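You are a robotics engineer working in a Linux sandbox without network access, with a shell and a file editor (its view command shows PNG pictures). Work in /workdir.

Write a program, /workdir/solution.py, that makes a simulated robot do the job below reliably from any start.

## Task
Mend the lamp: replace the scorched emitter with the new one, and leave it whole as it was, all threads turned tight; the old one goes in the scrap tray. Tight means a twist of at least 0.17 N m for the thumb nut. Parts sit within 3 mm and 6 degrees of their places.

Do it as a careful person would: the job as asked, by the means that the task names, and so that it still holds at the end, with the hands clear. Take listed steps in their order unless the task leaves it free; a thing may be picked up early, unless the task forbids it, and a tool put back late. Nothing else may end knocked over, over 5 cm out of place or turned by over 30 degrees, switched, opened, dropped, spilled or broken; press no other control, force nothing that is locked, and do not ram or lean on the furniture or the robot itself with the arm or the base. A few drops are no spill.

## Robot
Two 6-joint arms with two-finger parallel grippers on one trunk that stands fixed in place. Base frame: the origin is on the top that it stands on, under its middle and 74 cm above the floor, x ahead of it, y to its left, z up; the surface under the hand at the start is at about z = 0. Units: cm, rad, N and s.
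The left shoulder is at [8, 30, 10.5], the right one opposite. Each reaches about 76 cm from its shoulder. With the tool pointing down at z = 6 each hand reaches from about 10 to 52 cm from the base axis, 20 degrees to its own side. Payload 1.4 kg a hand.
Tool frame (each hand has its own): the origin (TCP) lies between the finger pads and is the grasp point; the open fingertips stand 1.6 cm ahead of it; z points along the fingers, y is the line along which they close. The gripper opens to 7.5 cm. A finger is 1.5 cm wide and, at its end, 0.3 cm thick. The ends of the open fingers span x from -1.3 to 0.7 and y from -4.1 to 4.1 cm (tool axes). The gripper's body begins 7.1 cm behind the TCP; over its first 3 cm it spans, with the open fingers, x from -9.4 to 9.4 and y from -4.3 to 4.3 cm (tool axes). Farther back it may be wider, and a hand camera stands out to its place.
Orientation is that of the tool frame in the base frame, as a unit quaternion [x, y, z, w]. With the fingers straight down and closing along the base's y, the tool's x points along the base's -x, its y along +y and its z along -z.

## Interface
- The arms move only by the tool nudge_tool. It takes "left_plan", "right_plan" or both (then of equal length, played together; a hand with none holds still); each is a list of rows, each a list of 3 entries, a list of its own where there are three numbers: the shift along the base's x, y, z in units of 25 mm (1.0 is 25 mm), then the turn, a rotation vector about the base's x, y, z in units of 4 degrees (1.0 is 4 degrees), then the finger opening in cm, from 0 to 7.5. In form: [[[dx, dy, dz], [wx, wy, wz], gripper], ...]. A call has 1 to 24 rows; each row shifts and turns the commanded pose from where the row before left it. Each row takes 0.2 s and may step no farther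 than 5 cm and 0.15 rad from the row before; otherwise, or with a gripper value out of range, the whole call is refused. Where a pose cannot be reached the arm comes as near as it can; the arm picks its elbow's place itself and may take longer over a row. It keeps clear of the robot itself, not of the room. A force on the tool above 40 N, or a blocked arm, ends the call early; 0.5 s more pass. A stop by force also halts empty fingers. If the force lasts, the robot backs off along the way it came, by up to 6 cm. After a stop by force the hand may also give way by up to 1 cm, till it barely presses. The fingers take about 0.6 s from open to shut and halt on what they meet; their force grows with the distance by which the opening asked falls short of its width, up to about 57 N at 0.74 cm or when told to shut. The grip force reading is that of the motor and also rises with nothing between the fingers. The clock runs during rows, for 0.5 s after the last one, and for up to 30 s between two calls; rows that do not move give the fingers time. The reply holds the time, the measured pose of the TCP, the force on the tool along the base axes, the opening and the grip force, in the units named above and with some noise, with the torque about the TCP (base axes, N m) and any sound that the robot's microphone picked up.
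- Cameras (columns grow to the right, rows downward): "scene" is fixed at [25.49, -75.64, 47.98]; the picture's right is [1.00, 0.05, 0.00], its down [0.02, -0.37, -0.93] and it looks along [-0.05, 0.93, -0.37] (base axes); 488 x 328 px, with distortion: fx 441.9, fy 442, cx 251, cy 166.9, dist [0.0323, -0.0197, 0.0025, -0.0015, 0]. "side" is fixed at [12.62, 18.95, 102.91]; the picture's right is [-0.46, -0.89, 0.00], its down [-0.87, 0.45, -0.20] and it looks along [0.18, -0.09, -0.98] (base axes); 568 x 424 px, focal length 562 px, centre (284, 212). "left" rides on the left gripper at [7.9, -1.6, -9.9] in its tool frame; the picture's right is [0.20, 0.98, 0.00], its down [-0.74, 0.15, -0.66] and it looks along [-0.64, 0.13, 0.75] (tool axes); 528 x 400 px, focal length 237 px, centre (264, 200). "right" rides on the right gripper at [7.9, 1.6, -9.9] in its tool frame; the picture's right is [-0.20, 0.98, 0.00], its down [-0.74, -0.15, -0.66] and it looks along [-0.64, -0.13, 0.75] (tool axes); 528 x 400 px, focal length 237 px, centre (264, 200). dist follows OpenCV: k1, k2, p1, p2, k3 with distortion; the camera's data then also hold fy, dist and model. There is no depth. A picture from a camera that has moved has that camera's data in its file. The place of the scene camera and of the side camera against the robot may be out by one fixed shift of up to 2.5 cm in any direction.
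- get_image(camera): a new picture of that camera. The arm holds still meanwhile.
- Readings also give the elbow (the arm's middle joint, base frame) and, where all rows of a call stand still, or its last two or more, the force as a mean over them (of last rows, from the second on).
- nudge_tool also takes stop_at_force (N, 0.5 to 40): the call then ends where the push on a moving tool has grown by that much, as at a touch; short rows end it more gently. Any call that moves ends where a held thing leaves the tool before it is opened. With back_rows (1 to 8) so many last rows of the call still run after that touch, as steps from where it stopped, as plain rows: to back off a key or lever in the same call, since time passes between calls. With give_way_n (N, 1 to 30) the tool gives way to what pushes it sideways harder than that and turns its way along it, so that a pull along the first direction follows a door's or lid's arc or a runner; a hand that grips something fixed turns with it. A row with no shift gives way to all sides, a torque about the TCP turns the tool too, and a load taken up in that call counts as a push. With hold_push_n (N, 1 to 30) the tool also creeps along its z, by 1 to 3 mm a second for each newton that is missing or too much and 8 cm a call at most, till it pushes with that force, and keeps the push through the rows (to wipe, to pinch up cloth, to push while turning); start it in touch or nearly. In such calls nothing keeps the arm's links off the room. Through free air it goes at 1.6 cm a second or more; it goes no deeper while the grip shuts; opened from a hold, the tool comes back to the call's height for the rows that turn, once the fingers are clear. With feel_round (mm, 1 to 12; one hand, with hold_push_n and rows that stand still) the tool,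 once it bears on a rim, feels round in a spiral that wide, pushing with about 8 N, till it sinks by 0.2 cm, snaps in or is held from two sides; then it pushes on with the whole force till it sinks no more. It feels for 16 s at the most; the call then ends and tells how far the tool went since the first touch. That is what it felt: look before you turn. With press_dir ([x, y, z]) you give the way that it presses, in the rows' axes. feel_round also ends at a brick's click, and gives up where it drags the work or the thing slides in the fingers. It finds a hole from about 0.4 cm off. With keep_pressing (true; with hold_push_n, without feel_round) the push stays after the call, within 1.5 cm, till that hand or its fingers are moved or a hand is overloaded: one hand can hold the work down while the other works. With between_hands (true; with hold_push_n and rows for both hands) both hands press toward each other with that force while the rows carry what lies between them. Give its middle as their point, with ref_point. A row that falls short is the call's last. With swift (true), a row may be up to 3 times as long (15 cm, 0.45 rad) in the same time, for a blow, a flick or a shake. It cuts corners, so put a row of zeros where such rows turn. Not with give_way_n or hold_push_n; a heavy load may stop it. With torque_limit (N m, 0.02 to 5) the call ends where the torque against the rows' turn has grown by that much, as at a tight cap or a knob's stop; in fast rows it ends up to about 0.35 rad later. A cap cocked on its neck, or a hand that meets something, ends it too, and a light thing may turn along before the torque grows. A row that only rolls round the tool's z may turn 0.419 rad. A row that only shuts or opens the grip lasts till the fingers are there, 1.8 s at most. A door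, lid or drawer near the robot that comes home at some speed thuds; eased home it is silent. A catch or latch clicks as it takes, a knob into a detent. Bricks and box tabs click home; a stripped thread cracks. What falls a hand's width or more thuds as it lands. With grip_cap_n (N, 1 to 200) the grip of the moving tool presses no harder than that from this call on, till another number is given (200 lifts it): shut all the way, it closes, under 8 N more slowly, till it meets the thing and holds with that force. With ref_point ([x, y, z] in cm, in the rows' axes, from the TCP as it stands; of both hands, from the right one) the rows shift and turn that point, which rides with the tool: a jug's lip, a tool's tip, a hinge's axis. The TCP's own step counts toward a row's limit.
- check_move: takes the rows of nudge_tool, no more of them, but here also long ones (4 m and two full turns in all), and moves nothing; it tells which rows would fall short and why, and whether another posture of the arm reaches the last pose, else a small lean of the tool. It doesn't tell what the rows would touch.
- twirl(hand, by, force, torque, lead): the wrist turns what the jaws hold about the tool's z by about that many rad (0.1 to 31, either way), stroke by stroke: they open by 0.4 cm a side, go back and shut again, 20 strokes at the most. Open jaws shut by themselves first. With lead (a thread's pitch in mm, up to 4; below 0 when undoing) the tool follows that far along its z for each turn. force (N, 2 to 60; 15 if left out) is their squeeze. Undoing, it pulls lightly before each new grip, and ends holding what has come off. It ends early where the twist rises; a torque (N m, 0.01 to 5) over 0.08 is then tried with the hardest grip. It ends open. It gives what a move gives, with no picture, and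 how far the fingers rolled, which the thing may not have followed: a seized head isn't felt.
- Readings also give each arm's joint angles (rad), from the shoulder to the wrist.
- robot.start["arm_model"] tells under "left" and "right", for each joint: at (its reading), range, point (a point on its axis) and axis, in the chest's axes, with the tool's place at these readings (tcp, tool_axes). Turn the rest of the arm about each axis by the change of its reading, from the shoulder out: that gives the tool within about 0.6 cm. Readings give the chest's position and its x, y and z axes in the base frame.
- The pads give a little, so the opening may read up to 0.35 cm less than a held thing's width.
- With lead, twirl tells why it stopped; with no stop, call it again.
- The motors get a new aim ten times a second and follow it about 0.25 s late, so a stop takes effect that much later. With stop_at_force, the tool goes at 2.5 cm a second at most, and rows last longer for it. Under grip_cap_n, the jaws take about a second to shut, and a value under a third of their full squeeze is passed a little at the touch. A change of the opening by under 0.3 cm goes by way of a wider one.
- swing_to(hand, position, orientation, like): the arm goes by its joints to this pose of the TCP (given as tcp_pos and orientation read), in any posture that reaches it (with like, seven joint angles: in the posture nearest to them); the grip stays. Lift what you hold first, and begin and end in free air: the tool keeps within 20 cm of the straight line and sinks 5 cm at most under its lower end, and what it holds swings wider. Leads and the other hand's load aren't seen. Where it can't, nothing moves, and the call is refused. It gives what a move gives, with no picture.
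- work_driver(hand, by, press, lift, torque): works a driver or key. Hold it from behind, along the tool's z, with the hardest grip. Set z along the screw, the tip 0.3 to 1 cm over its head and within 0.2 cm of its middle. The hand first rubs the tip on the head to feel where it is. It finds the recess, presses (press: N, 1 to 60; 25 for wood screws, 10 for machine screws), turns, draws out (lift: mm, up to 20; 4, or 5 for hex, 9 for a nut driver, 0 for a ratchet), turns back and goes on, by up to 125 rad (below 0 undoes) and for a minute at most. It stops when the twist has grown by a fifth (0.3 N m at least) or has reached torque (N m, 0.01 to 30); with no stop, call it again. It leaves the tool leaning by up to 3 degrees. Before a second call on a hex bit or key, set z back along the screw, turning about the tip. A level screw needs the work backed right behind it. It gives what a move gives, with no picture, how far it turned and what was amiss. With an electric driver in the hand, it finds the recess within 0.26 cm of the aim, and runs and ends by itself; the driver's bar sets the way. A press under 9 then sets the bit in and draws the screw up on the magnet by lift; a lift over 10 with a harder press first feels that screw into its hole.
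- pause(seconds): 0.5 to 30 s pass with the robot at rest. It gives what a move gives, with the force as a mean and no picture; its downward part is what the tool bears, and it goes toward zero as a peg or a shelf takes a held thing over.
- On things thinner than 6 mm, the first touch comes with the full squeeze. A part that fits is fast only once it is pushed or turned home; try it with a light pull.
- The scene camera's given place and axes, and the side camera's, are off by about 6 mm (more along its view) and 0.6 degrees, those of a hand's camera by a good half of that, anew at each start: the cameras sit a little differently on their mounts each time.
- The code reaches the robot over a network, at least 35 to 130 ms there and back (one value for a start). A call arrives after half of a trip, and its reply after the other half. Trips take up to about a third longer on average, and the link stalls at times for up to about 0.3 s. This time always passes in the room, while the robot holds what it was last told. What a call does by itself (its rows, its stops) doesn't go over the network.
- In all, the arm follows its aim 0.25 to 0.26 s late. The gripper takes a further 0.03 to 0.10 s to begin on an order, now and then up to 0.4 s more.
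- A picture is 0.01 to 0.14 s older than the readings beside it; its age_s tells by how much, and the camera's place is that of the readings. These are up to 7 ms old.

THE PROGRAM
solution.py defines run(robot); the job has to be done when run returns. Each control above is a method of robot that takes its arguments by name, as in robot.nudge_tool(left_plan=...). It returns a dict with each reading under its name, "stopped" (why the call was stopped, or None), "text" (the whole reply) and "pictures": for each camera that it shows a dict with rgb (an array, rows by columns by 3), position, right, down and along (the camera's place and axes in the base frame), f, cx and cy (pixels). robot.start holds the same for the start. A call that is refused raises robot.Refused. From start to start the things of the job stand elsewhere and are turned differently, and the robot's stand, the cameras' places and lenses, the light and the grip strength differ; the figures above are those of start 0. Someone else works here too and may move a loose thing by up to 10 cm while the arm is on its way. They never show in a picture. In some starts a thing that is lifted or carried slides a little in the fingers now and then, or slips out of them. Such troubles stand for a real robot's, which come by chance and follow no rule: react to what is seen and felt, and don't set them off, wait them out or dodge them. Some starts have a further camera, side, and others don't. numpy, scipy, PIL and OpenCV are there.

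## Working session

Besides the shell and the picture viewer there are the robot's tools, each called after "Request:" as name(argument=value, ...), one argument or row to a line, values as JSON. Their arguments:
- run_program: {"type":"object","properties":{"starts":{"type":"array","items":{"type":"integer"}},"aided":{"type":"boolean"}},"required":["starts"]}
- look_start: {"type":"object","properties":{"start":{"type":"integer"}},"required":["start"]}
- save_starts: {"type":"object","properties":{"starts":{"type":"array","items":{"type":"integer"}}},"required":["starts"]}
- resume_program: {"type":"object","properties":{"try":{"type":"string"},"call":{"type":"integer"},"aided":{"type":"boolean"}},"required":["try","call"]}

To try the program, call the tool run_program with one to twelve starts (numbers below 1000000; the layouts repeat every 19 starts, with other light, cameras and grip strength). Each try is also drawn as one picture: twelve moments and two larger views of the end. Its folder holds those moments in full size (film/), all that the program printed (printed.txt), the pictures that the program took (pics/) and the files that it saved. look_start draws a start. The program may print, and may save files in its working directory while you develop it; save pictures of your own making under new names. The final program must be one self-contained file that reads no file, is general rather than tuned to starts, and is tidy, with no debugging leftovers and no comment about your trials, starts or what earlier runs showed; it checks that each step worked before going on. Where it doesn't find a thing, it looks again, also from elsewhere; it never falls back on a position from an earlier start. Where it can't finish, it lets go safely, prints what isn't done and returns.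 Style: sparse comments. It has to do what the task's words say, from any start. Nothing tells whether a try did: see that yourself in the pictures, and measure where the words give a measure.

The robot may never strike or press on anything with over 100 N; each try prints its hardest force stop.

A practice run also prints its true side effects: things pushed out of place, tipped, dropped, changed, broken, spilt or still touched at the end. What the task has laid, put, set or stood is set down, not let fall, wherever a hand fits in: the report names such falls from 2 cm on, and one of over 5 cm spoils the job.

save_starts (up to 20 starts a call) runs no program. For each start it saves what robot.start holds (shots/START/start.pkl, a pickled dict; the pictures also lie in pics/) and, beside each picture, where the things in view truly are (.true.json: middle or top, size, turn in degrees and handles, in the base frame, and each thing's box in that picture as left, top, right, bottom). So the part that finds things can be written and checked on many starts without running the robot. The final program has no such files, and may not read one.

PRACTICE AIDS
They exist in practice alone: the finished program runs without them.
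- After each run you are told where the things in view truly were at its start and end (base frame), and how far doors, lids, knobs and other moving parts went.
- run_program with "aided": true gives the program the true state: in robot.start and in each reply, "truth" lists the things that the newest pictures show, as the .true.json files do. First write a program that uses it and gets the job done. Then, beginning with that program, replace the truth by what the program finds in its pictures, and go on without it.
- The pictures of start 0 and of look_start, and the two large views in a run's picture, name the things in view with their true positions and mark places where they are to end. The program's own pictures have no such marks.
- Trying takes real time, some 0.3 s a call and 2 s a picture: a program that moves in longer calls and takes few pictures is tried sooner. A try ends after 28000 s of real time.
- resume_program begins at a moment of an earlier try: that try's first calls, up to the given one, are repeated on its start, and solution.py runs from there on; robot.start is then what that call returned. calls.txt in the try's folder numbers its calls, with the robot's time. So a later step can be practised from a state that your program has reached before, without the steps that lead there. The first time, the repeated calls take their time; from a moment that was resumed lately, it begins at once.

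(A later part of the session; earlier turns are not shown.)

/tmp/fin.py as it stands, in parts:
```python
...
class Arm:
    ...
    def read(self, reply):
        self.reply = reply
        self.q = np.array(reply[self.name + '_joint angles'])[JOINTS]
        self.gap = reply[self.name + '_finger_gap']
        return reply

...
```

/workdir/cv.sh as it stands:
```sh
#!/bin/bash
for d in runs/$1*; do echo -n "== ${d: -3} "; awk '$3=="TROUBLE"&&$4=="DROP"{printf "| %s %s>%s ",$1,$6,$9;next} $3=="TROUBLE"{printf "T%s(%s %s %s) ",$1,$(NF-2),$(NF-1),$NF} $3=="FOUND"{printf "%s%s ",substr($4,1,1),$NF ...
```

Request:
run_program(
  starts=[354,355,356,357,358,359,360,361,366,367],
  aided=true,
)

```text
start 354: the program ran to its end; ended at 1285 s after 629 calls; force stops 0; side effects: none; picture: runs/044_start354/film.png
truly, at the start (base frame, cm): new emitter middle [20.5, 9.3, 0.6], turned 152.0 degrees; window frame middle [28.8, -5.5, 6.7], turned -90.0 degrees; thumb nut middle [28.8, -2.1, 7.9], turned -90.0 degrees; thumb nut middle [28.8, -8.9, 7.9], turned -90.0 degrees; scorched emitter middle [28.8, -5.5, 5.6], turned -90.0 degrees; lamp scrap top [29.8, -34.5, 0.4], turned -90.0 degrees; scrap tray middle [29.8, -34.5, 1.5], turned -90.0 degrees; leaflet middle [51.9, -3.0, 13.3], turned -88.0 degrees; check valve middle [25.8, -59.5, 1.5], turned -90.0 degrees; tip board middle [35.8, -64.5, 0.9], turned -90.0 degrees; check valve middle [26.4, -64.5, 1.5], turned -90.0 degrees; dosing tip middle [35.8, -68.7, 2.6], turned -90.0 degrees; check valve middle [25.8, -69.5, 1.5], turned -90.0 degrees
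truly, at the end (base frame, cm): new emitter middle [28.8, -5.5, 5.6], turned -90.0 degrees; window frame middle [28.8, -5.5, 6.7], turned -89.0 degrees; thumb nut middle [28.8, -2.1, 7.9], turned 162.0 degrees; thumb nut middle [28.8, -8.9, 7.9], turned 26.0 degrees; scorched emitter middle [29.4, -34.3, 1.0], turned -106.0 degrees; lamp scrap top [29.8, -34.5, 0.4], turned -90.0 degrees; scrap tray middle [29.8, -34.5, 1.5], turned -90.0 degrees; check valve middle [25.8, -59.5, 1.5], turned -90.0 degrees; check valve middle [26.4, -64.5, 1.5], turned -90.0 degrees; tip board middle [35.8, -64.5, 0.9], turned -90.0 degrees; check valve middle [25.8, -69.5, 1.5], turned -90.0 degrees; dosing tip middle [35.8, -68.7, 2.6], turned -90.0 degrees; leaflet middle [51.9, -3.0, 13.3], turned -88.0 degrees
The lamp is mended.

start 355: the program ran to its end; ended at 1258 s after 632 calls; force stops 0; side effects: none; picture: runs/044_start355/film.png
truly, at the start (base frame, cm): new emitter middle [39.5, 4.0, 0.6], turned 105.0 degrees; window frame middle [33.8, 19.5, 6.7], turned -90.0 degrees; thumb nut middle [33.8, 22.9, 7.9], turned -90.0 degrees; thumb nut middle [33.8, 16.1, 7.9], turned -90.0 degrees; scorched emitter middle [33.8, 19.5, 5.6], turned -90.0 degrees; lamp scrap top [34.8, -9.5, 0.4], turned -90.0 degrees; dosing tip middle [40.8, -35.3, 2.6], turned -90.0 degrees; dosing tip middle [40.8, -39.5, 2.6], turned -90.0 degrees; check valve middle [30.8, -34.5, 1.5], turned -90.0 degrees; leaflet middle [55.8, 28.7, 13.3], turned -89.0 degrees; tip board middle [40.8, -39.5, 0.9], turned -90.0 degrees; check valve middle [31.4, -39.5, 1.5], turned -90.0 degrees; dosing tip middle [40.8, -43.7, 2.6], turned -90.0 degrees; check valve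 middle [30.8, -44.5, 1.5], turned -90.0 degrees; scrap tray middle [34.8, -9.5, 1.5], turned -90.0 degrees; leaflet middle [62.7, -62.5, 13.3], turned -90.0 degrees
truly, at the end (base frame, cm): new emitter middle [33.8, 19.5, 5.6], turned -90.0 degrees; window frame middle [33.8, 19.6, 6.7], turned -90.0 degrees; thumb nut middle [33.8, 22.9, 7.9], turned 41.0 degrees; thumb nut middle [33.8, 16.1, 7.9], turned -15.0 degrees; scorched emitter middle [34.1, -9.1, 1.0], turned -19.0 degrees; lamp scrap top [34.8, -9.5, 0.4], turned -90.0 degrees; check valve middle [31.4, -39.5, 1.5], turned -90.0 degrees; check valve middle [30.8, -34.5, 1.5], turned -90.0 degrees; check valve middle [30.8, -44.5, 1.5], turned -90.0 degrees; dosing tip middle [40.8, -39.5, 2.6], turned -90.0 degrees; dosing tip middle [40.8, -35.3, 2.6], turned -90.0 degrees; dosing tip middle [40.8, -43.7, 2.6], turned -90.0 degrees; tip board middle [40.8, -39.5, 0.9], turned -90.0 degrees; leaflet middle [55.8, 28.7, 13.3], turned -89.0 degrees; scrap tray middle [34.8, -9.5, 1.5], turned -90.0 degrees; leaflet middle [62.7, -62.5, 13.3], turned -90.0 degrees
The lamp is mended.

start 356: the program ran to its end; ended at 1095 s after 567 calls; force stops 0; side effects: none; picture: runs/044_start356/film.png
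truly, at the start (base frame, cm): new emitter middle [21.7, 15.6, 0.6], turned -114.0 degrees; window frame middle [33.8, 19.5, 6.7], turned -90.0 degrees; thumb nut middle [33.8, 22.9, 7.9], turned -90.0 degrees; thumb nut middle [33.8, 16.1, 7.9], turned -90.0 degrees; scorched emitter middle [33.8, 19.5, 5.6], turned -90.0 degrees; lamp scrap top [31.7, -7.3, 0.4], turned -170.0 degrees; dosing tip middle [40.8, -35.3, 2.6], turned -90.0 degrees; dosing tip middle [40.8, -39.5, 2.6], turned -90.0 degrees; check valve middle [30.8, -34.5, 1.5], turned -90.0 degrees; tip board middle [40.8, -39.5, 0.9], turned -90.0 degrees; check valve middle [31.4, -39.5, 1.5], turned -90.0 degrees; dosing tip middle [40.8, -43.7, 2.6], turned -90.0 degrees; leaflet middle [54.5, 18.2, 13.3], turned -93.0 degrees; check valve middle [30.8, -44.5, 1.5], turned -90.0 degrees; scrap tray middle [31.7, -7.3, 1.5], turned -170.0 degrees; leaflet middle [62.7, -62.5, 13.3], turned -90.0 degrees
truly, at the end (base frame, cm): new emitter middle [33.8, 19.5, 5.6], turned -90.0 degrees; window frame middle [33.8, 19.6, 6.7], turned -90.0 degrees; thumb nut middle [33.8, 22.9, 7.9], turned 67.0 degrees; thumb nut middle [33.8, 16.1, 7.9], turned -17.0 degrees; scorched emitter middle [30.9, -6.3, 1.0], turned -55.0 degrees; lamp scrap top [31.7, -7.3, 0.4], turned -170.0 degrees; check valve middle [31.4, -39.5, 1.5], turned -90.0 degrees; check valve middle [30.8, -44.5, 1.5], turned -90.0 degrees; check valve middle [30.8, -34.5, 1.5], turned -90.0 degrees; dosing tip middle [40.8, -39.5, 2.6], turned -90.0 degrees; dosing tip middle [40.8, -43.7, 2.6], turned -90.0 degrees; dosing tip middle [40.8, -35.3, 2.6], turned -90.0 degrees; tip board middle [40.8, -39.5, 0.9], turned -90.0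 degrees; scrap tray middle [31.7, -7.3, 1.5], turned -170.0 degrees; leaflet middle [54.5, 18.2, 13.3], turned -93.0 degrees; leaflet middle [62.7, -62.5, 13.3], turned -90.0 degrees
The lamp is mended.

start 357: the program ran to its end; ended at 1065 s after 513 calls; force stops 0; side effects: none; picture: runs/044_start357/film.png
truly, at the start (base frame, cm): new emitter middle [21.4, -9.8, 0.6], turned -14.0 degrees; window frame middle [33.8, -10.5, 6.7], turned -90.0 degrees; thumb nut middle [33.8, -7.1, 7.9], turned -90.0 degrees; thumb nut middle [33.8, -13.9, 7.9], turned -90.0 degrees; scorched emitter middle [33.8, -10.5, 5.6], turned -90.0 degrees; lamp scrap top [26.6, -25.8, 0.4], turned 173.0 degrees; scrap tray middle [26.6, -25.8, 1.5], turned 173.0 degrees; leaflet middle [53.1, -2.2, 13.3], turned -80.0 degrees; dosing tip middle [40.8, -65.3, 2.6], turned -90.0 degrees; check valve middle [30.8, -64.5, 1.5], turned -90.0 degrees; dosing tip middle [40.8, -69.5, 2.6], turned -90.0 degrees; tip board middle [40.8, -69.5, 0.9], turned -90.0 degrees; check valve middle [31.4, -69.5, 1.5], turned -90.0 degrees
truly, at the end (base frame, cm): new emitter middle [33.8, -10.5, 5.6], turned 90.0 degrees; window frame middle [33.8, -10.4, 6.7], turned -89.0 degrees; thumb nut middle [33.8, -7.1, 7.9], turned -34.0 degrees; thumb nut middle [33.8, -13.9, 7.9], turned -26.0 degrees; scorched emitter middle [26.9, -25.8, 1.0], turned -136.0 degrees; lamp scrap top [26.6, -25.8, 0.4], turned 173.0 degrees; scrap tray middle [26.6, -25.8, 1.5], turned 173.0 degrees; check valve middle [30.8, -64.5, 1.5], turned -90.0 degrees; dosing tip middle [40.8, -65.3, 2.6], turned -90.0 degrees; check valve middle [31.4, -69.5, 1.5], turned -90.0 degrees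; dosing tip middle [40.8, -69.5, 2.6], turned -90.0 degrees; tip board middle [40.8, -69.5, 0.9], turned -90.0 degrees; check valve middle [30.8, -74.5, 1.5], turned -90.0 degrees
The lamp is mended.

start 358: the program ran to its end; ended at 1095 s after 545 calls; force stops 0; side effects: none; picture: runs/044_start358/film.png
truly, at the start (base frame, cm): new emitter middle [35.4, -3.4, 0.6], turned -17.0 degrees; window frame middle [28.8, -5.5, 6.7], turned -90.0 degrees; thumb nut middle [28.8, -2.1, 7.9], turned -90.0 degrees; thumb nut middle [28.8, -8.9, 7.9], turned -90.0 degrees; scorched emitter middle [28.8, -5.5, 5.6], turned -90.0 degrees; lamp scrap top [34.5, -24.7, 0.4], turned -162.0 degrees; scrap tray middle [34.5, -24.7, 1.5], turned -162.0 degrees; leaflet middle [58.6, -0.4, 13.3], turned -103.0 degrees; tip board middle [35.8, -64.5, 0.9], turned -90.0 degrees
truly, at the end (base frame, cm): new emitter middle [28.8, -5.5, 5.6], turned 90.0 degrees; window frame middle [28.8, -5.5, 6.7], turned -90.0 degrees; thumb nut middle [28.8, -2.1, 7.9], turned -62.0 degrees; thumb nut middle [28.8, -8.9, 7.9], turned 96.0 degrees; scorched emitter middle [34.4, -24.6, 2.4], turned 159.0 degrees; lamp scrap top [34.5, -24.7, 0.4], turned -162.0 degrees; scrap tray middle [34.5, -24.7, 1.5], turned -162.0 degrees; check valve middle [25.8, -59.5, 1.5], turned -90.0 degrees; check valve middle [26.4, -64.5, 1.5], turned -90.0 degrees; tip board middle [35.8, -64.5, 0.9], turned -90.0 degrees; check valve middle [25.8, -69.5, 1.5], turned -90.0 degrees
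The lamp is mended.

start 359: the program ran to its end; ended at 1120 s after 537 calls; force stops 0; side effects: none; picture: runs/044_start359/film.png
truly, at the start (base frame, cm): new emitter middle [42.2, 15.2, 0.6], turned -5.0 degrees; window frame middle [33.8, 19.5, 6.7], turned -90.0 degrees; thumb nut middle [33.8, 22.9, 7.9], turned -90.0 degrees; thumb nut middle [33.8, 16.1, 7.9], turned -90.0 degrees; scorched emitter middle [33.8, 19.5, 5.6], turned -90.0 degrees; lamp scrap top [34.8, -9.5, 0.4], turned -90.0 degrees; dosing tip middle [40.8, -35.3, 2.6], turned -90.0 degrees; dosing tip middle [40.8, -39.5, 2.6], turned -90.0 degrees; check valve middle [30.8, -34.5, 1.5], turned -90.0 degrees; tip board middle [40.8, -39.5, 0.9], turned -90.0 degrees; check valve middle [31.4, -39.5, 1.5], turned -90.0 degrees; dosing tip middle [40.8, -43.7, 2.6], turned -90.0 degrees; check valve middle [30.8, -44.5, 1.5], turned -90.0 degrees; leaflet middle [63.5, 27.6, 13.3], turned -96.0 degrees; scrap tray middle [34.8, -9.5, 1.5], turned -90.0 degrees; leaflet middle [62.7, -62.5, 13.3], turned -90.0 degrees
truly, at the end (base frame, cm): new emitter middle [33.8, 19.5, 5.6], turned -90.0 degrees; window frame middle [33.8, 19.5, 6.7], turned 90.0 degrees; thumb nut middle [33.8, 22.9, 7.9], turned -54.0 degrees; thumb nut middle [33.8, 16.1, 7.9], turned -75.0 degrees; scorched emitter middle [34.9, -9.4, 1.0], turned -19.0 degrees; lamp scrap top [34.8, -9.5, 0.4], turned -90.0 degrees; check valve middle [31.4, -39.5, 1.5], turned -90.0 degrees; check valve middle [30.8, -34.5, 1.5], turned -90.0 degrees; check valve middle [30.8, -44.5, 1.5], turned -90.0 degrees; dosing tip middle [40.8, -39.5, 2.6], turned -90.0 degrees; dosing tip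 middle [40.8, -35.3, 2.6], turned -90.0 degrees; dosing tip middle [40.8, -43.7, 2.6], turned -90.0 degrees; tip board middle [40.8, -39.5, 0.9], turned -90.0 degrees; scrap tray middle [34.8, -9.5, 1.5], turned -90.0 degrees; leaflet middle [63.5, 27.6, 13.3], turned -96.0 degrees; leaflet middle [62.7, -62.5, 13.3], turned -90.0 degrees
The lamp is mended.

start 360: the program ran to its end; ended at 1079 s after 513 calls; force stops 0; side effects: none; picture: runs/044_start360/film.png
truly, at the start (base frame, cm): new emitter middle [23.4, -16.1, 0.6], turned 137.0 degrees; window frame middle [28.8, -5.5, 6.7], turned -90.0 degrees; thumb nut middle [28.8, -2.1, 7.9], turned -90.0 degrees; thumb nut middle [28.8, -8.9, 7.9], turned -90.0 degrees; scorched emitter middle [28.8, -5.5, 5.6], turned -90.0 degrees; lamp scrap top [35.7, -22.6, 0.4], turned -14.0 degrees; scrap tray middle [35.7, -22.6, 1.5], turned -14.0 degrees; leaflet middle [54.3, -0.8, 13.3], turned -88.0 degrees; tip board middle [35.8, -64.5, 0.9], turned -90.0 degrees; check valve middle [26.4, -64.5, 1.5], turned -90.0 degrees; check valve middle [25.8, -69.5, 1.5], turned -90.0 degrees
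truly, at the end (base frame, cm): new emitter middle [28.8, -5.5, 5.6], turned -90.0 degrees; window frame middle [28.8, -5.5, 6.7], turned -90.0 degrees; thumb nut middle [28.8, -2.1, 7.9], turned 25.0 degrees; thumb nut middle [28.8, -8.9, 7.9], turned 28.0 degrees; scorched emitter middle [35.4, -22.7, 1.0], turned 159.0 degrees; lamp scrap top [35.7, -22.6, 0.4], turned -14.0 degrees; scrap tray middle [35.7, -22.6, 1.5], turned -14.0 degrees; check valve middle [25.8, -59.5, 1.5], turned -90.0 degrees; check valve middle [26.4, -64.5, 1.5], turned -90.0 degrees; tip board middle [35.8, -64.5, 0.9], turned -90.0 degrees; check valve middle [25.8, -69.5, 1.5], turned -90.0 degrees
The lamp is mended.

start 361: the program ran to its end; ended at 1061 s after 527 calls; force stops 0; side effects: none; picture: runs/044_start361/film.png
truly, at the start (base frame, cm): new emitter middle [20.9, 11.8, 0.6], turned 94.0 degrees; window frame middle [33.8, 19.5, 6.7], turned -90.0 degrees; thumb nut middle [33.8, 22.9, 7.9], turned -90.0 degrees; thumb nut middle [33.8, 16.1, 7.9], turned -90.0 degrees; scorched emitter middle [33.8, 19.5, 5.6], turned -90.0 degrees; lamp scrap top [34.8, -9.5, 0.4], turned -90.0 degrees; dosing tip middle [40.8, -35.3, 2.6], turned -90.0 degrees; dosing tip middle [40.8, -39.5, 2.6], turned -90.0 degrees; check valve middle [30.8, -34.5, 1.5], turned -90.0 degrees; tip board middle [40.8, -39.5, 0.9], turned -90.0 degrees; check valve middle [31.4, -39.5, 1.5], turned -90.0 degrees; dosing tip middle [40.8, -43.7, 2.6], turned -90.0 degrees; check valve middle [30.8, -44.5, 1.5], turned -90.0 degrees; leaflet middle [62.5, 28.1, 13.3], turned -74.0 degrees; scrap tray middle [34.8, -9.5, 1.5], turned -90.0 degrees; leaflet middle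 [62.7, -62.5, 13.3], turned -90.0 degrees
truly, at the end (base frame, cm): new emitter middle [33.8, 19.5, 5.6], turned 90.0 degrees; window frame middle [33.8, 19.5, 6.7], turned -90.0 degrees; thumb nut middle [33.8, 22.9, 7.9], turned 80.0 degrees; thumb nut middle [33.8, 16.1, 7.9], turned -48.0 degrees; scorched emitter middle [35.2, -9.5, 1.0], turned -92.0 degrees; lamp scrap top [34.8, -9.5, 0.4], turned -90.0 degrees; check valve middle [31.4, -39.5, 1.5], turned -90.0 degrees; check valve middle [30.8, -34.5, 1.5], turned -90.0 degrees; check valve middle [30.8, -44.5, 1.5], turned -90.0 degrees; dosing tip middle [40.8, -39.5, 2.6], turned -90.0 degrees; dosing tip middle [40.8, -35.3, 2.6], turned -90.0 degrees; dosing tip middle [40.8, -43.7, 2.6], turned -90.0 degrees; tip board middle [40.8, -39.5, 0.9], turned -90.0 degrees; scrap tray middle [34.8, -9.5, 1.5], turned -90.0 degrees; leaflet middle [62.5, 28.1, 13.3], turned -74.0 degrees; leaflet middle [62.7, -62.5, 13.3], turned -90.0 degrees
The lamp is mended.

start 366: the program ran to its end; ended at 1077 s after 546 calls; force stops 0; side effects: none; picture: runs/044_start366/film.png
truly, at the start (base frame, cm): new emitter middle [18.1, -2.8, 0.6], turned 142.0 degrees; window frame middle [28.8, -5.5, 6.7], turned -90.0 degrees; thumb nut middle [28.8, -2.1, 7.9], turned -90.0 degrees; thumb nut middle [28.8, -8.9, 7.9], turned -90.0 degrees; scorched emitter middle [28.8, -5.5, 5.6], turned -90.0 degrees; lamp scrap top [32.8, -22.8, 0.4], turned -99.0 degrees; scrap tray middle [32.8, -22.8, 1.5], turned -99.0 degrees; leaflet middle [57.0, -7.2, 13.3], turned -77.0 degrees; tip board middle [35.8, -64.5, 0.9], turned -90.0 degrees
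truly, at the end (base frame, cm): new emitter middle [28.8, -5.5, 5.6], turned -90.0 degrees; window frame middle [28.8, -5.4, 6.7], turned -89.0 degrees; thumb nut middle [28.8, -2.1, 7.9], turned 102.0 degrees; thumb nut middle [28.8, -8.9, 7.9], turned -48.0 degrees; scorched emitter middle [32.7, -22.8, 1.0], turned -96.0 degrees; lamp scrap top [32.8, -22.8, 0.4], turned -99.0 degrees; scrap tray middle [32.8, -22.8, 1.5], turned -99.0 degrees; check valve middle [25.8, -59.5, 1.5], turned -90.0 degrees; check valve middle [26.4, -64.5, 1.5], turned -90.0 degrees; tip board middle [35.8, -64.5, 0.9], turned -90.0 degrees; check valve middle [25.8, -69.5, 1.5], turned -90.0 degrees; leaflet middle [57.0, -7.2, 13.3], turned -77.0 degrees
The lamp is mended.

start 367: the program ran to its end; ended at 917 s after 452 calls; force stops 0; side effects: none; picture: runs/044_start367/film.png
truly, at the start (base frame, cm): new emitter middle [20.3, 7.8, 0.6], turned 89.0 degrees; window frame middle [33.8, 19.5, 6.7], turned -90.0 degrees; thumb nut middle [33.8, 22.9, 7.9], turned -90.0 degrees; thumb nut middle [33.8, 16.1, 7.9], turned -90.0 degrees; scorched emitter middle [33.8, 19.5, 5.6], turned -90.0 degrees; dosing tip middle [40.8, -35.3, 2.6], turned -90.0 degrees; dosing tip middle [40.8, -39.5, 2.6], turned -90.0 degrees; check valve middle [30.8, -34.5, 1.5], turned -90.0 degrees; tip board middle [40.8, -39.5, 0.9], turned -90.0 degrees; check valve middle [31.4, -39.5, 1.5], turned -90.0 degrees; dosing tip middle [40.8, -43.7, 2.6], turned -90.0 degrees; check valve middle [30.8, -44.5, 1.5], turned -90.0 degrees; scrap tray middle [34.8, -9.5, 1.5], turned -90.0 degrees; leaflet middle [62.1, 6.9, 13.3], turned -74.0 degrees; leaflet middle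 [62.7, -62.5, 13.3], turned -90.0 degrees
truly, at the end (base frame, cm): new emitter middle [33.8, 19.5, 5.6], turned 90.0 degrees; window frame middle [33.8, 19.5, 6.7], turned -90.0 degrees; thumb nut middle [33.8, 22.9, 7.9], turned -18.0 degrees; thumb nut middle [33.8, 16.1, 7.9], turned -22.0 degrees; scorched emitter middle [34.4, -9.0, 1.0], turned -88.0 degrees; lamp scrap top [34.8, -9.5, 0.4], turned -90.0 degrees; check valve middle [31.4, -39.5, 1.5], turned -90.0 degrees; check valve middle [30.8, -44.5, 1.5], turned -90.0 degrees; check valve middle [30.8, -34.5, 1.5], turned -90.0 degrees; dosing tip middle [40.8, -39.5, 2.6], turned -90.0 degrees; dosing tip middle [40.8, -43.7, 2.6], turned -90.0 degrees; dosing tip middle [40.8, -35.3, 2.6], turned -90.0 degrees; tip board middle [40.8, -39.5, 0.9], turned -90.0 degrees; scrap tray middle [34.8, -9.5, 1.5], turned -90.0 degrees; leaflet middle [62.7, -62.5, 13.3], turned -90.0 degrees
The lamp is mended.
```

```bash
cd /workdir; ./cv.sh 044
```

```text
== 354 | 73 nut>emitter t90 | 144 nut>emitter t0 | 173 frame>emitter w19 | 248 frame>nut w14 t90 t0 | 344 nut>nut t39 t39 S t90 
== 355 | 75 nut>emitter t0 | 144 nut>emitter t180 | 185 frame>emitter w0 | 219 emitter>frame s0 | 254 emitter>frame n19 | 299 frame>nut w26 | 362 nut>nut t50 t0 
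== 356 | 72 nut>emitter t180 | 140 nut>emitter t0 | 173 frame>emitter w0 | 202 emitter>nut s31 | 333 nut>nut t180 
== 357 | 70 nut>emitter t0 | 135 nut>nut t0 | 162 frame>nut w24 | 195 emitter>emitter s22 | 251 frame>nut w14 
== 358 | 78 nut>emitter t180 | 143 nut>emitter t15 | 183 frame>nut w0 | 219 emitter>emitter s90 | 253 emitter>frame n0 t0 t0 
== 359 | 80 nut>emitter t0 | 148 nut>nut t180 | 176 frame>emitter w18 | 207 emitter>emitter s0 | 256 frame>nut w23 
== 360 | 70 nut>emitter t0 | 134 nut>emitter t0 | 164 frame>nut w23 | 196 emitter>frame s0 | 230 emitter>frame n0 | 270 frame>nut w13 
== 361 | 82 nut>emitter t0 | 152 nut>emitter t0 | 183 frame>emitter w11 | 218 emitter>nut s33 | 257 emitter>nut n31 
== 366 | 75 nut>emitter t0 | 140 nut>emitter t180 | 157 frame>emitter w0 | 210 emitter>nut n33 | 261 frame>nut w14 
== 367 | 73 nut>emitter t0 | 136 nut>emitter t0 | 165 frame>nut w23 
```

```bash
cd /workdir && cat final.sh && ./final.sh && ./final.sh /tmp/fin.py; python3 unused.py; awk 'length>120' /tmp/fin.py; cmp solution.py /tmp/fin.py; wc -l solution.py; grep -n "LOG\|Logged\|open(\|truth\|imwrite\|pickle" solution.py; python3 -c "import ast;ast.parse(open('solution.py').read())"; diff -r src src_044 && echo same
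```

```text
#!/bin/bash
# final.sh [out] : sources without the logging
cd /workdir; cat src/*.py | grep -v '^\s*LOG(' > ${1:-solution.py}; python3 -m py_compile ${1:-solution.py} && grep -n 'LOG\|WHY\|open(' ${1:-solution.py}; wc -l ${1:-solution.py}
2221 solution.py
2221 /tmp/fin.py
2221 solution.py
same
```

```bash
cd /workdir && sed -n 1,420p solution.py
```

```text
"""Replaces the scorched emitter of the UV lamp. Lengths in cm, angles in rad, poses as 4x4 matrices."""
import collections
import contextlib
import functools
import itertools

import cv2
import numpy as np
from scipy.optimize import least_squares
from scipy.spatial import ConvexHull
from scipy.spatial.distance import cdist
from scipy.spatial.transform import Rotation

DEG = np.pi / 180
X, Y, Z = np.eye(3)
RANDOM = np.random.default_rng(0)


# ---------------------------------------------------------------- geometry

def rot(vector):
    return cv2.Rodrigues(np.asarray(vector, float))[0]


def rotvec(R):
    return Rotation.from_matrix(R).as_rotvec()


def pose(p=(0, 0, 0), R=np.eye(3)):
    T = np.eye(4)
    T[:3, :3], T[:3, 3] = R, p
    return T


def poses(points, rotations):
    shape = np.broadcast_shapes(points.shape[:-1], rotations.shape[:-2])
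    T = np.zeros(shape + (4, 4), np.float32)
    T[..., :3, :3], T[..., :3, 3], T[..., 3, 3] = rotations, points, 1
    return T.reshape(-1, 4, 4)


def flat(x, y, z=0.0, yaw=0.0):
    return pose((x, y, z), rot(yaw * Z))


def inv(T):
    return pose(-T[:3, :3].T @ T[:3, 3], T[:3, :3].T)


def apply(T, points):
    return np.asarray(points, float) @ T[:3, :3].T + T[:3, 3]


def step(twist):
    return pose(twist[:3], rot(twist[3:]))


def twist_of(T):
    return np.r_[T[:3, 3], rotvec(T[:3, :3])]


def apart(A, B):
    """How far two poses differ, a turn counting at 6 cm from its axis."""
    return norm(twist_of(inv(A) @ B) * (1, 1, 1, 6, 6, 6))


def raised(T, height):
    return pose(height * Z) @ T


def yaw_of(T):
    return np.arctan2(T[1, 0], T[0, 0])


def tilt_of(T):
    return np.arccos(np.clip(T[2, 2], -1, 1))


def angle_between(a, b):
    return np.arccos(np.clip(unit(a) @ unit(b), -1, 1))


def swing(a, b):
    """The least turn, as a rotation vector, that takes direction a to direction b."""
    return unit(np.cross(a, b) + 1e-8 * Y) * angle_between(a, b)


def toward(angle):
    return np.array([np.cos(angle), np.sin(angle)])


def wrap(angle):
    return (angle + np.pi) % (2 * np.pi) - np.pi


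def unit(v):
    return v / np.maximum(np.linalg.norm(v, axis=-1, keepdims=True), 1e-9)


def norm(v):
    return np.linalg.norm(v, axis=-1)


def corners(low, high):
    return np.array(list(itertools.product(*zip(low, high))), float)


def grid(xs, ys):
    return np.stack(np.meshgrid(xs, ys, 0.0, indexing='ij'), axis=-1).reshape(-1, 3)


class Solid:
    """A convex body."""

    def __init__(self, points):
        self.points = np.asarray(points, float)
        hull = ConvexHull(self.points)
        planes = np.unique(hull.equations.round(6), axis=0)
        self.normals, self.offsets, self.faces = planes[:, :3], planes[:, 3], self.points[hull.simplices]

    def skin(self, spacing):
        """Points spread over the surface."""
        a, b, c = self.faces.transpose(1, 0, 2)
        area = np.cumsum(norm(np.cross(b - a, c - a)) / 2)
        which = np.searchsorted(area, np.arange(0, area[-1], spacing ** 2))
        return (self.faces[which] * RANDOM.dirichlet((1, 1, 1), len(which))[..., None]).sum(axis=1)

    def distance(self, points):
        return (points @ self.normals.T + self.offsets).max(axis=-1)

    def normal(self, points):
        return self.normals[(points @ self.normals.T + self.offsets).argmax(axis=-1)]

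    def hides(self, eye, points, margin):
        a = points @ self.normals.T + self.offsets - margin
        b = eye @ self.normals.T + self.offsets - margin
        t = a / np.where(abs(a - b) < 1e-9, 1e-9, a - b)
        enter = np.where(a > 0, np.where(b > 0, 9, t), 0).max(axis=1)
        leave = np.where((b > 0) & (a <= 0), t, 1).min(axis=1)
        return enter < leave


# ---------------------------------------------------------------- edge models

BLURS = (2.5, 1.4, 0.8, 0.55)
TABLE, OPAQUE, RED, WARM, GREY, PALE, DARK, BLACK, CLEAR = range(9)
DIRECTIONS = unit(np.array([p for p in itertools.product(range(-3, 4), repeat=3) if np.abs(p).max() == 3], np.float32))


class Model:
    """Edges, round outlines, coloured specks and the solids that may hide them."""

    def __init__(self):
        self.edges = np.zeros((0, 7))  # point, tangent, weight
        self.rounds = np.zeros((0, 8))  # point on the axis, axis, signed radius, weight
        self.specks = np.zeros((0, 7))  # point, normal, colour
        self.blanks = np.zeros((0, 3))  # points amid plain faces
        self.solids, self.aspects = [], {}

    def outline(self):
        return np.vstack([solid.points for solid in self.solids])

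    def middle(self):
        return (self.outline.min(axis=0) + self.outline.max(axis=0)) / 2

    def radius(self):
        return norm(self.outline - self.middle).max()

    def colour(self):
        return np.bincount(self.specks[:, 6].astype(int)).argmax()

    def line(self, a, b, n, weight=1.0):
        a, b = np.array(a, float), np.array(b, float)
        points = a + ((np.arange(n) + 0.7) / (n + 0.4))[:, None] * (b - a)
        self.edges = np.vstack([self.edges, np.c_[points, np.tile(np.r_[unit(b - a), weight], (n, 1))]])
        return self

    def rectangle(self, hx, hy, z, nx, ny, weight=1.0):
        for s in (-1, 1):
            self.line((-hx, s * hy, z), (hx, s * hy, z), nx, weight)
            self.line((s * hx, -hy, z), (s * hx, hy, z), ny, weight)
        return self

    def uprights(self, hx, hy, z0, z1, n, weight=1.0):
        for x, y in itertools.product((-hx, hx), (-hy, hy)):
            self.line((x, y, z0), (x, y, z1), n, weight)
        return self

    def circle(self, x, y, z, radius, n, weight=1.0):
        a = np.arange(n) * 2 * np.pi / n
        c, s, one = np.cos(a), np.sin(a), np.ones(n)
        rows = np.c_[x + radius * c, y + radius * s, z * one, -s, c, 0 * one, weight * one]
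        self.edges = np.vstack([self.edges, rows])
        return self

    def block(self, hx, hy, z0, z1):
        self.solids.append(Solid(corners((-hx, -hy, z0), (hx, hy, z1))))
        return self

    def rod(self, a, b, radius, n, weight=1.0):
        a, b = np.array(a, float), np.array(b, float)
        axis = unit(b - a)
        points = a + ((np.arange(n) + 0.5) / max(n, 1))[:, None] * (b - a)
        for r in (-radius, radius):
            self.rounds = np.vstack([self.rounds, np.c_[points, np.tile(np.r_[axis, r, weight], (n, 1))]])
        u = unit(np.cross(axis, X))
        ring = radius * np.array([rot(axis * k * np.pi / 8) @ u for k in range(16)])
        self.solids.append(Solid(np.vstack([a + ring, b + ring])))
        return self

    def painted(self, colour_at):
        for solid in self.solids:
            points = solid.skin(self.radius / 8)
            colours = np.broadcast_to(colour_at(*points.T), len(points))
            self.specks = np.vstack([self.specks, np.c_[points, solid.normal(points), colours][colours != CLEAR]])
        return self

    def plain(self, xs, ys, z, where=lambda x, y: True):
        self.blanks = np.vstack([self.blanks, [(x, y, z) for x in xs for y in ys if where(x, y)]])
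        return self

    def plus(self, other, T):
        both = Model()
        for kind in ('edges', 'rounds', 'specks'):
            rows = getattr(other, kind).copy()
            rows[:, :3], rows[:, 3:6] = apply(T, rows[:, :3]), rows[:, 3:6] @ T[:3, :3].T
            setattr(both, kind, np.vstack([getattr(self, kind), rows]))
        both.solids = self.solids + [Solid(apply(T, s.points)) for s in other.solids]
        return both

    def samples(self, eye):
        centre, axis, radius = self.rounds[:, :3], self.rounds[:, 3:6], self.rounds[:, 6:7]
        sight = eye - centre
        sight -= axis * (sight * axis).sum(axis=1, keepdims=True)
        sine = np.clip(abs(radius) / (norm(sight)[:, None] + 1e-9), 0, 0.9)
        rim = centre + abs(radius) * sine * unit(sight) + radius * np.sqrt(1 - sine ** 2) * np.cross(axis, unit(sight))
        return np.vstack([self.edges, np.c_[rim, axis, self.rounds[:, 7]]])

    def hides(self, eye, points, margin=-0.004):
        hidden = np.zeros(len(points), bool)
        for solid in self.solids:
            hidden |= solid.hides(eye, points, margin)
        return hidden

    def aspect(self, key):
        """Some of the edges and specks that show toward one of the DIRECTIONS."""
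        if key not in self.aspects:
            eye = self.middle + 20 * DIRECTIONS[key]
            edges, specks = (rows[~self.hides(eye, rows[:, :3])].astype(np.float32)
                             for rows in (self.samples(eye), self.specks))
            weight = np.cumsum(edges[:, 6])
            self.aspects[key] = (edges[np.searchsorted(weight, np.linspace(0, weight[-1], 80, endpoint=False))],
                                 specks[np.linspace(0, len(specks) - 1, 48).astype(int)])
        return self.aspects[key]

    def shown(self, places):
        """Edges and specks for each of many poses in a camera's frame."""
        eyes = -(places[:, None, :3, 3] @ places[:, :3, :3])[:, 0] - self.middle
        keys, which = np.unique((eyes @ DIRECTIONS.T).argmax(axis=1), return_inverse=True)
        return [np.array(rows)[which] for rows in zip(*map(self.aspect, keys))]


class Fit:
    def __init__(self, T, score=0.0, support=0.0, count=0, cov=np.eye(6)):
        self.T, self.score, self.support, self.count, self.cov = T, score, support, count, cov


class Picture:
    """A camera picture. Poses given to it are in the camera's frame: x right, y down, z along."""

    def __init__(self, data):
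        self.rgb = np.asarray(data['rgb'], np.float32)
        self.f, self.centre = float(data['f']), np.array([data['cx'], data['cy']]) - 0.5
        if data.get('dist') is not None:
            K = np.array([[self.f, 0, self.centre[0]], [0, self.f, self.centre[1]], [0, 0, 1]])
            self.rgb = cv2.undistort(self.rgb, K, np.asarray(data['dist'], float))
        axes = np.array([data['right'], data['down'], data['along']], float).T
        self.told = pose(data['position'], Rotation.from_matrix(axes).as_matrix())
        self.size = np.array(self.rgb.shape[1::-1])
        soft = cv2.GaussianBlur(self.rgb, (0, 0), 0.7)
        self.gx, self.gy = (cv2.Scharr(soft, -1, dx, 1 - dx, scale=1 / 32) for dx in (1, 0))
        self.blind = np.zeros(self.rgb.shape[:2], np.uint8)
        self.rough = [2 * cv2.GaussianBlur(g, (0, 0), 1.3) for g in (self.gx, self.gy)]

    def project(self, points):
        return self.f * points[..., :2] / np.maximum(points[..., 2:], 0.2) + self.centre

    def pixels(self, points):
        at = np.clip(self.project(points) + 0.5, 0, self.size - 1).astype(int)
        return at[..., 1], at[..., 0]

    def rays(self, pixels):
        pixels = np.asarray(pixels, float)
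        return np.concatenate([(pixels - self.centre) / self.f, np.ones(pixels.shape[:-1] + (1,))], axis=-1)

    def shadow(self, hulls, margin):
        """The pixels that these convex bodies cover."""
        mask = np.zeros(self.rgb.shape[:2], np.uint8)
        for hull in hulls:
            if hull[:, 2].min() > 0:
                cv2.fillConvexPoly(mask, cv2.convexHull(self.project(hull).round().astype(np.int32)), 1)
        return cv2.dilate(mask, disc(margin))

    def open_to_view(self, points, others=()):
        uv = self.project(points)
        inside = (points[:, 2] > 1) & (uv > 2).all(axis=1) & (uv < self.size - 3).all(axis=1)
        for other, place in others:
            back = inv(place)
            inside &= ~other.hides(back[:3, 3], apply(back, points), 0.08)
        return inside & (self.blind[self.pixels(points)] == 0)

    def visible(self, model, T, others=()):
        eye = inv(T)[:3, 3]
        rows = model.samples(eye)
        points = apply(T, rows[:, :3])
        return rows, self.open_to_view(points, others) & ~model.hides(eye, rows[:, :3])

    def normals(self, rows, T):
        uv = self.project(apply(T, rows[:, :3]))
        along = unit(self.project(apply(T, rows[:, :3] + 0.01 * rows[:, 3:6])) - uv)
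        return uv, along[:, ::-1] * (1, -1)

    def strength(self, uv, normal, offsets):
        """How strong an edge that runs across each normal is, at these offsets along it."""
        along = normal[:, ::-1] * (-1, 1)
        gx = gy = 0
        for aside in (-1.0, 0.0, 1.0):
            at = ((uv + aside * along)[:, None] + offsets[None, :, None] * normal[:, None]).astype(np.float32)
            gx = gx + cv2.remap(self.gx, at, None, cv2.INTER_CUBIC) / 3
            gy = gy + cv2.remap(self.gy, at, None, cv2.INTER_CUBIC) / 3
        nx, ny = normal[:, 0, None, None], normal[:, 1, None, None]
        return norm(gx * nx + gy * ny), norm(gy * nx - gx * ny)

    def crossings(self, uv, normal, reach):
        """Offsets and merits of the best few edges near each sample."""
        offsets = np.arange(-reach, reach + 0.01, 0.5)
        across, askew = self.strength(uv, normal, offsets)
        before, here, after = across[:, :-2], across[:, 1:-1], across[:, 2:]
        merit = edge_merit(here, askew[:, 1:-1]) * ((here > before) & (here >= after))
        where = offsets[1:-1] + 0.25 * (after - before) / np.maximum(2 * here - before - after, 1e-6) * (merit > 0)
        best = np.argsort(-merit, axis=1)[:, :4]
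        return np.take_along_axis(where, best, 1), np.take_along_axis(merit, best, 1)

    def jacobian(self, rows, T, normal):
        points = apply(T, rows[:, :3])
        depth = points[:, 2:]
        slope = np.c_[normal, -(normal * points[:, :2]).sum(axis=1, keepdims=True) / depth] * self.f / depth
        slope = slope @ T[:3, :3]
        return np.c_[slope, np.cross(rows[:, :3], slope)]

    def scores(self, rows, places):
        """A rough match of edge samples for each of many poses, good to about two pixels."""
        turned = places[:, :3, :3].transpose(0, 2, 1)
        points = rows[..., :3] @ turned + places[:, None, :3, 3]
        uv = self.project(points)
        along = unit(self.project(points + 0.01 * rows[..., 3:6] @ turned) - uv).astype(np.float32)
        gx, gy = (cv2.remap(g, uv.astype(np.float32), None, cv2.INTER_LINEAR) for g in self.rough)
        tx, ty = along[..., :1], along[..., 1:]
        return edge_merit(norm(gx * ty - gy * tx), norm(gx * tx + gy * ty)).mean(axis=1)

    def refine(self, model, T, prior, stiffness, others=(), blurs=BLURS):
        return refine([(self, model, others)], T, prior, stiffness, blurs)

    def shifts(self, model, T, reach, others=(), count=3):
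        """The model's best places within so many pixels, as poses."""
        rows, keep = self.visible(model, T, others)
        rows = rows[keep][::1 + keep.sum() // 300]
        if len(rows) < 8:
            return [T]
        uv, normal = self.normals(rows, T)
        span = int(1.5 * reach) + 1
        merit = edge_merit(*self.strength(uv, normal, np.arange(-span, span + 1.0))) * rows[:, 6:]
        offsets = np.stack(np.meshgrid(*[np.arange(-reach, reach + 1)] * 2), axis=-1)
        across = (offsets @ normal.T).round().astype(int) + span
        score = merit[np.arange(len(rows)), across].sum(axis=-1).astype(np.float32)
        score = score - cv2.GaussianBlur(score, (0, 0), 3)
        peaks = np.argwhere(score == cv2.dilate(score, np.ones((5, 5), np.uint8)))
        peaks = sorted(peaks, key=lambda p: -score[tuple(p)])[:count]
        middle = apply(T, rows[:, :3].mean(axis=0))
        moved = [unit(self.rays(self.project(middle) + offsets[tuple(p)])) * norm(middle) for p in peaks]
        return [pose(m - middle) @ T for m in moved]

    def locate(self, model, prior, stiffness, others=(), reach=12, count=3):
        starts = [prior] + self.shifts(model, prior, reach, others, count)
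        return best_of(self.refine(model, T, prior, stiffness, others) for T in starts)


def refine(sights, T, prior, stiffness, blurs=BLURS):
    """Pulls models onto the edges of their pictures; stiffness is the inverse covariance about the prior pose."""
    for blur in blurs:
        found = []
        for picture, model, others in sights:
            rows, keep = picture.visible(model, T, others)
            if keep.sum() >= 8:
                start, normal = picture.normals(rows[keep], T)
                where, merit = picture.crossings(start, normal, np.ceil(2 + 2 * blur))
                found.append((picture, rows[keep], start, normal, where, merit))
        if not found:
            return Fit(T)
        for _ in range(4):
            away = twist_of(inv(prior) @ T)
            H, pull, hits = stiffness.copy(), -stiffness @ away, []
            for picture, rows, start, normal, where, merit in found:
                miss = where - ((picture.project(apply(T, rows[:, :3])) - start) * normal).sum(axis=1, keepdims=True)
                belief = merit * np.exp(-0.5 * (miss / blur) ** 2)
                share = belief / (belief.sum(axis=1, keepdims=True) + 0.15) * rows[:, 6:] / blur ** 2
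                J = picture.jacobian(rows, T, normal)
                H += J.T @ (J * share.sum(axis=1, keepdims=True))
                pull += J.T @ (share * miss).sum(axis=1)
                hits.append((merit * np.exp(-0.5 * (miss / 0.7) ** 2)).max(axis=1))
            T = T @ step(np.linalg.solve(H, pull))
    hits, rows = np.concatenate(hits), np.vstack([sight[1] for sight in found])
    weights, points = rows[:, 6], apply(T, rows[:, :3])
    # Samples on one line of sight, as on a face seen edge-on, count only once in the score.
    sphere = unit(points) * norm(points).mean()
    crowding = np.maximum(np.exp(-cdist(sphere, sphere, 'sqeuclidean') / 0.04) @ weights / 1.5, 1)
```

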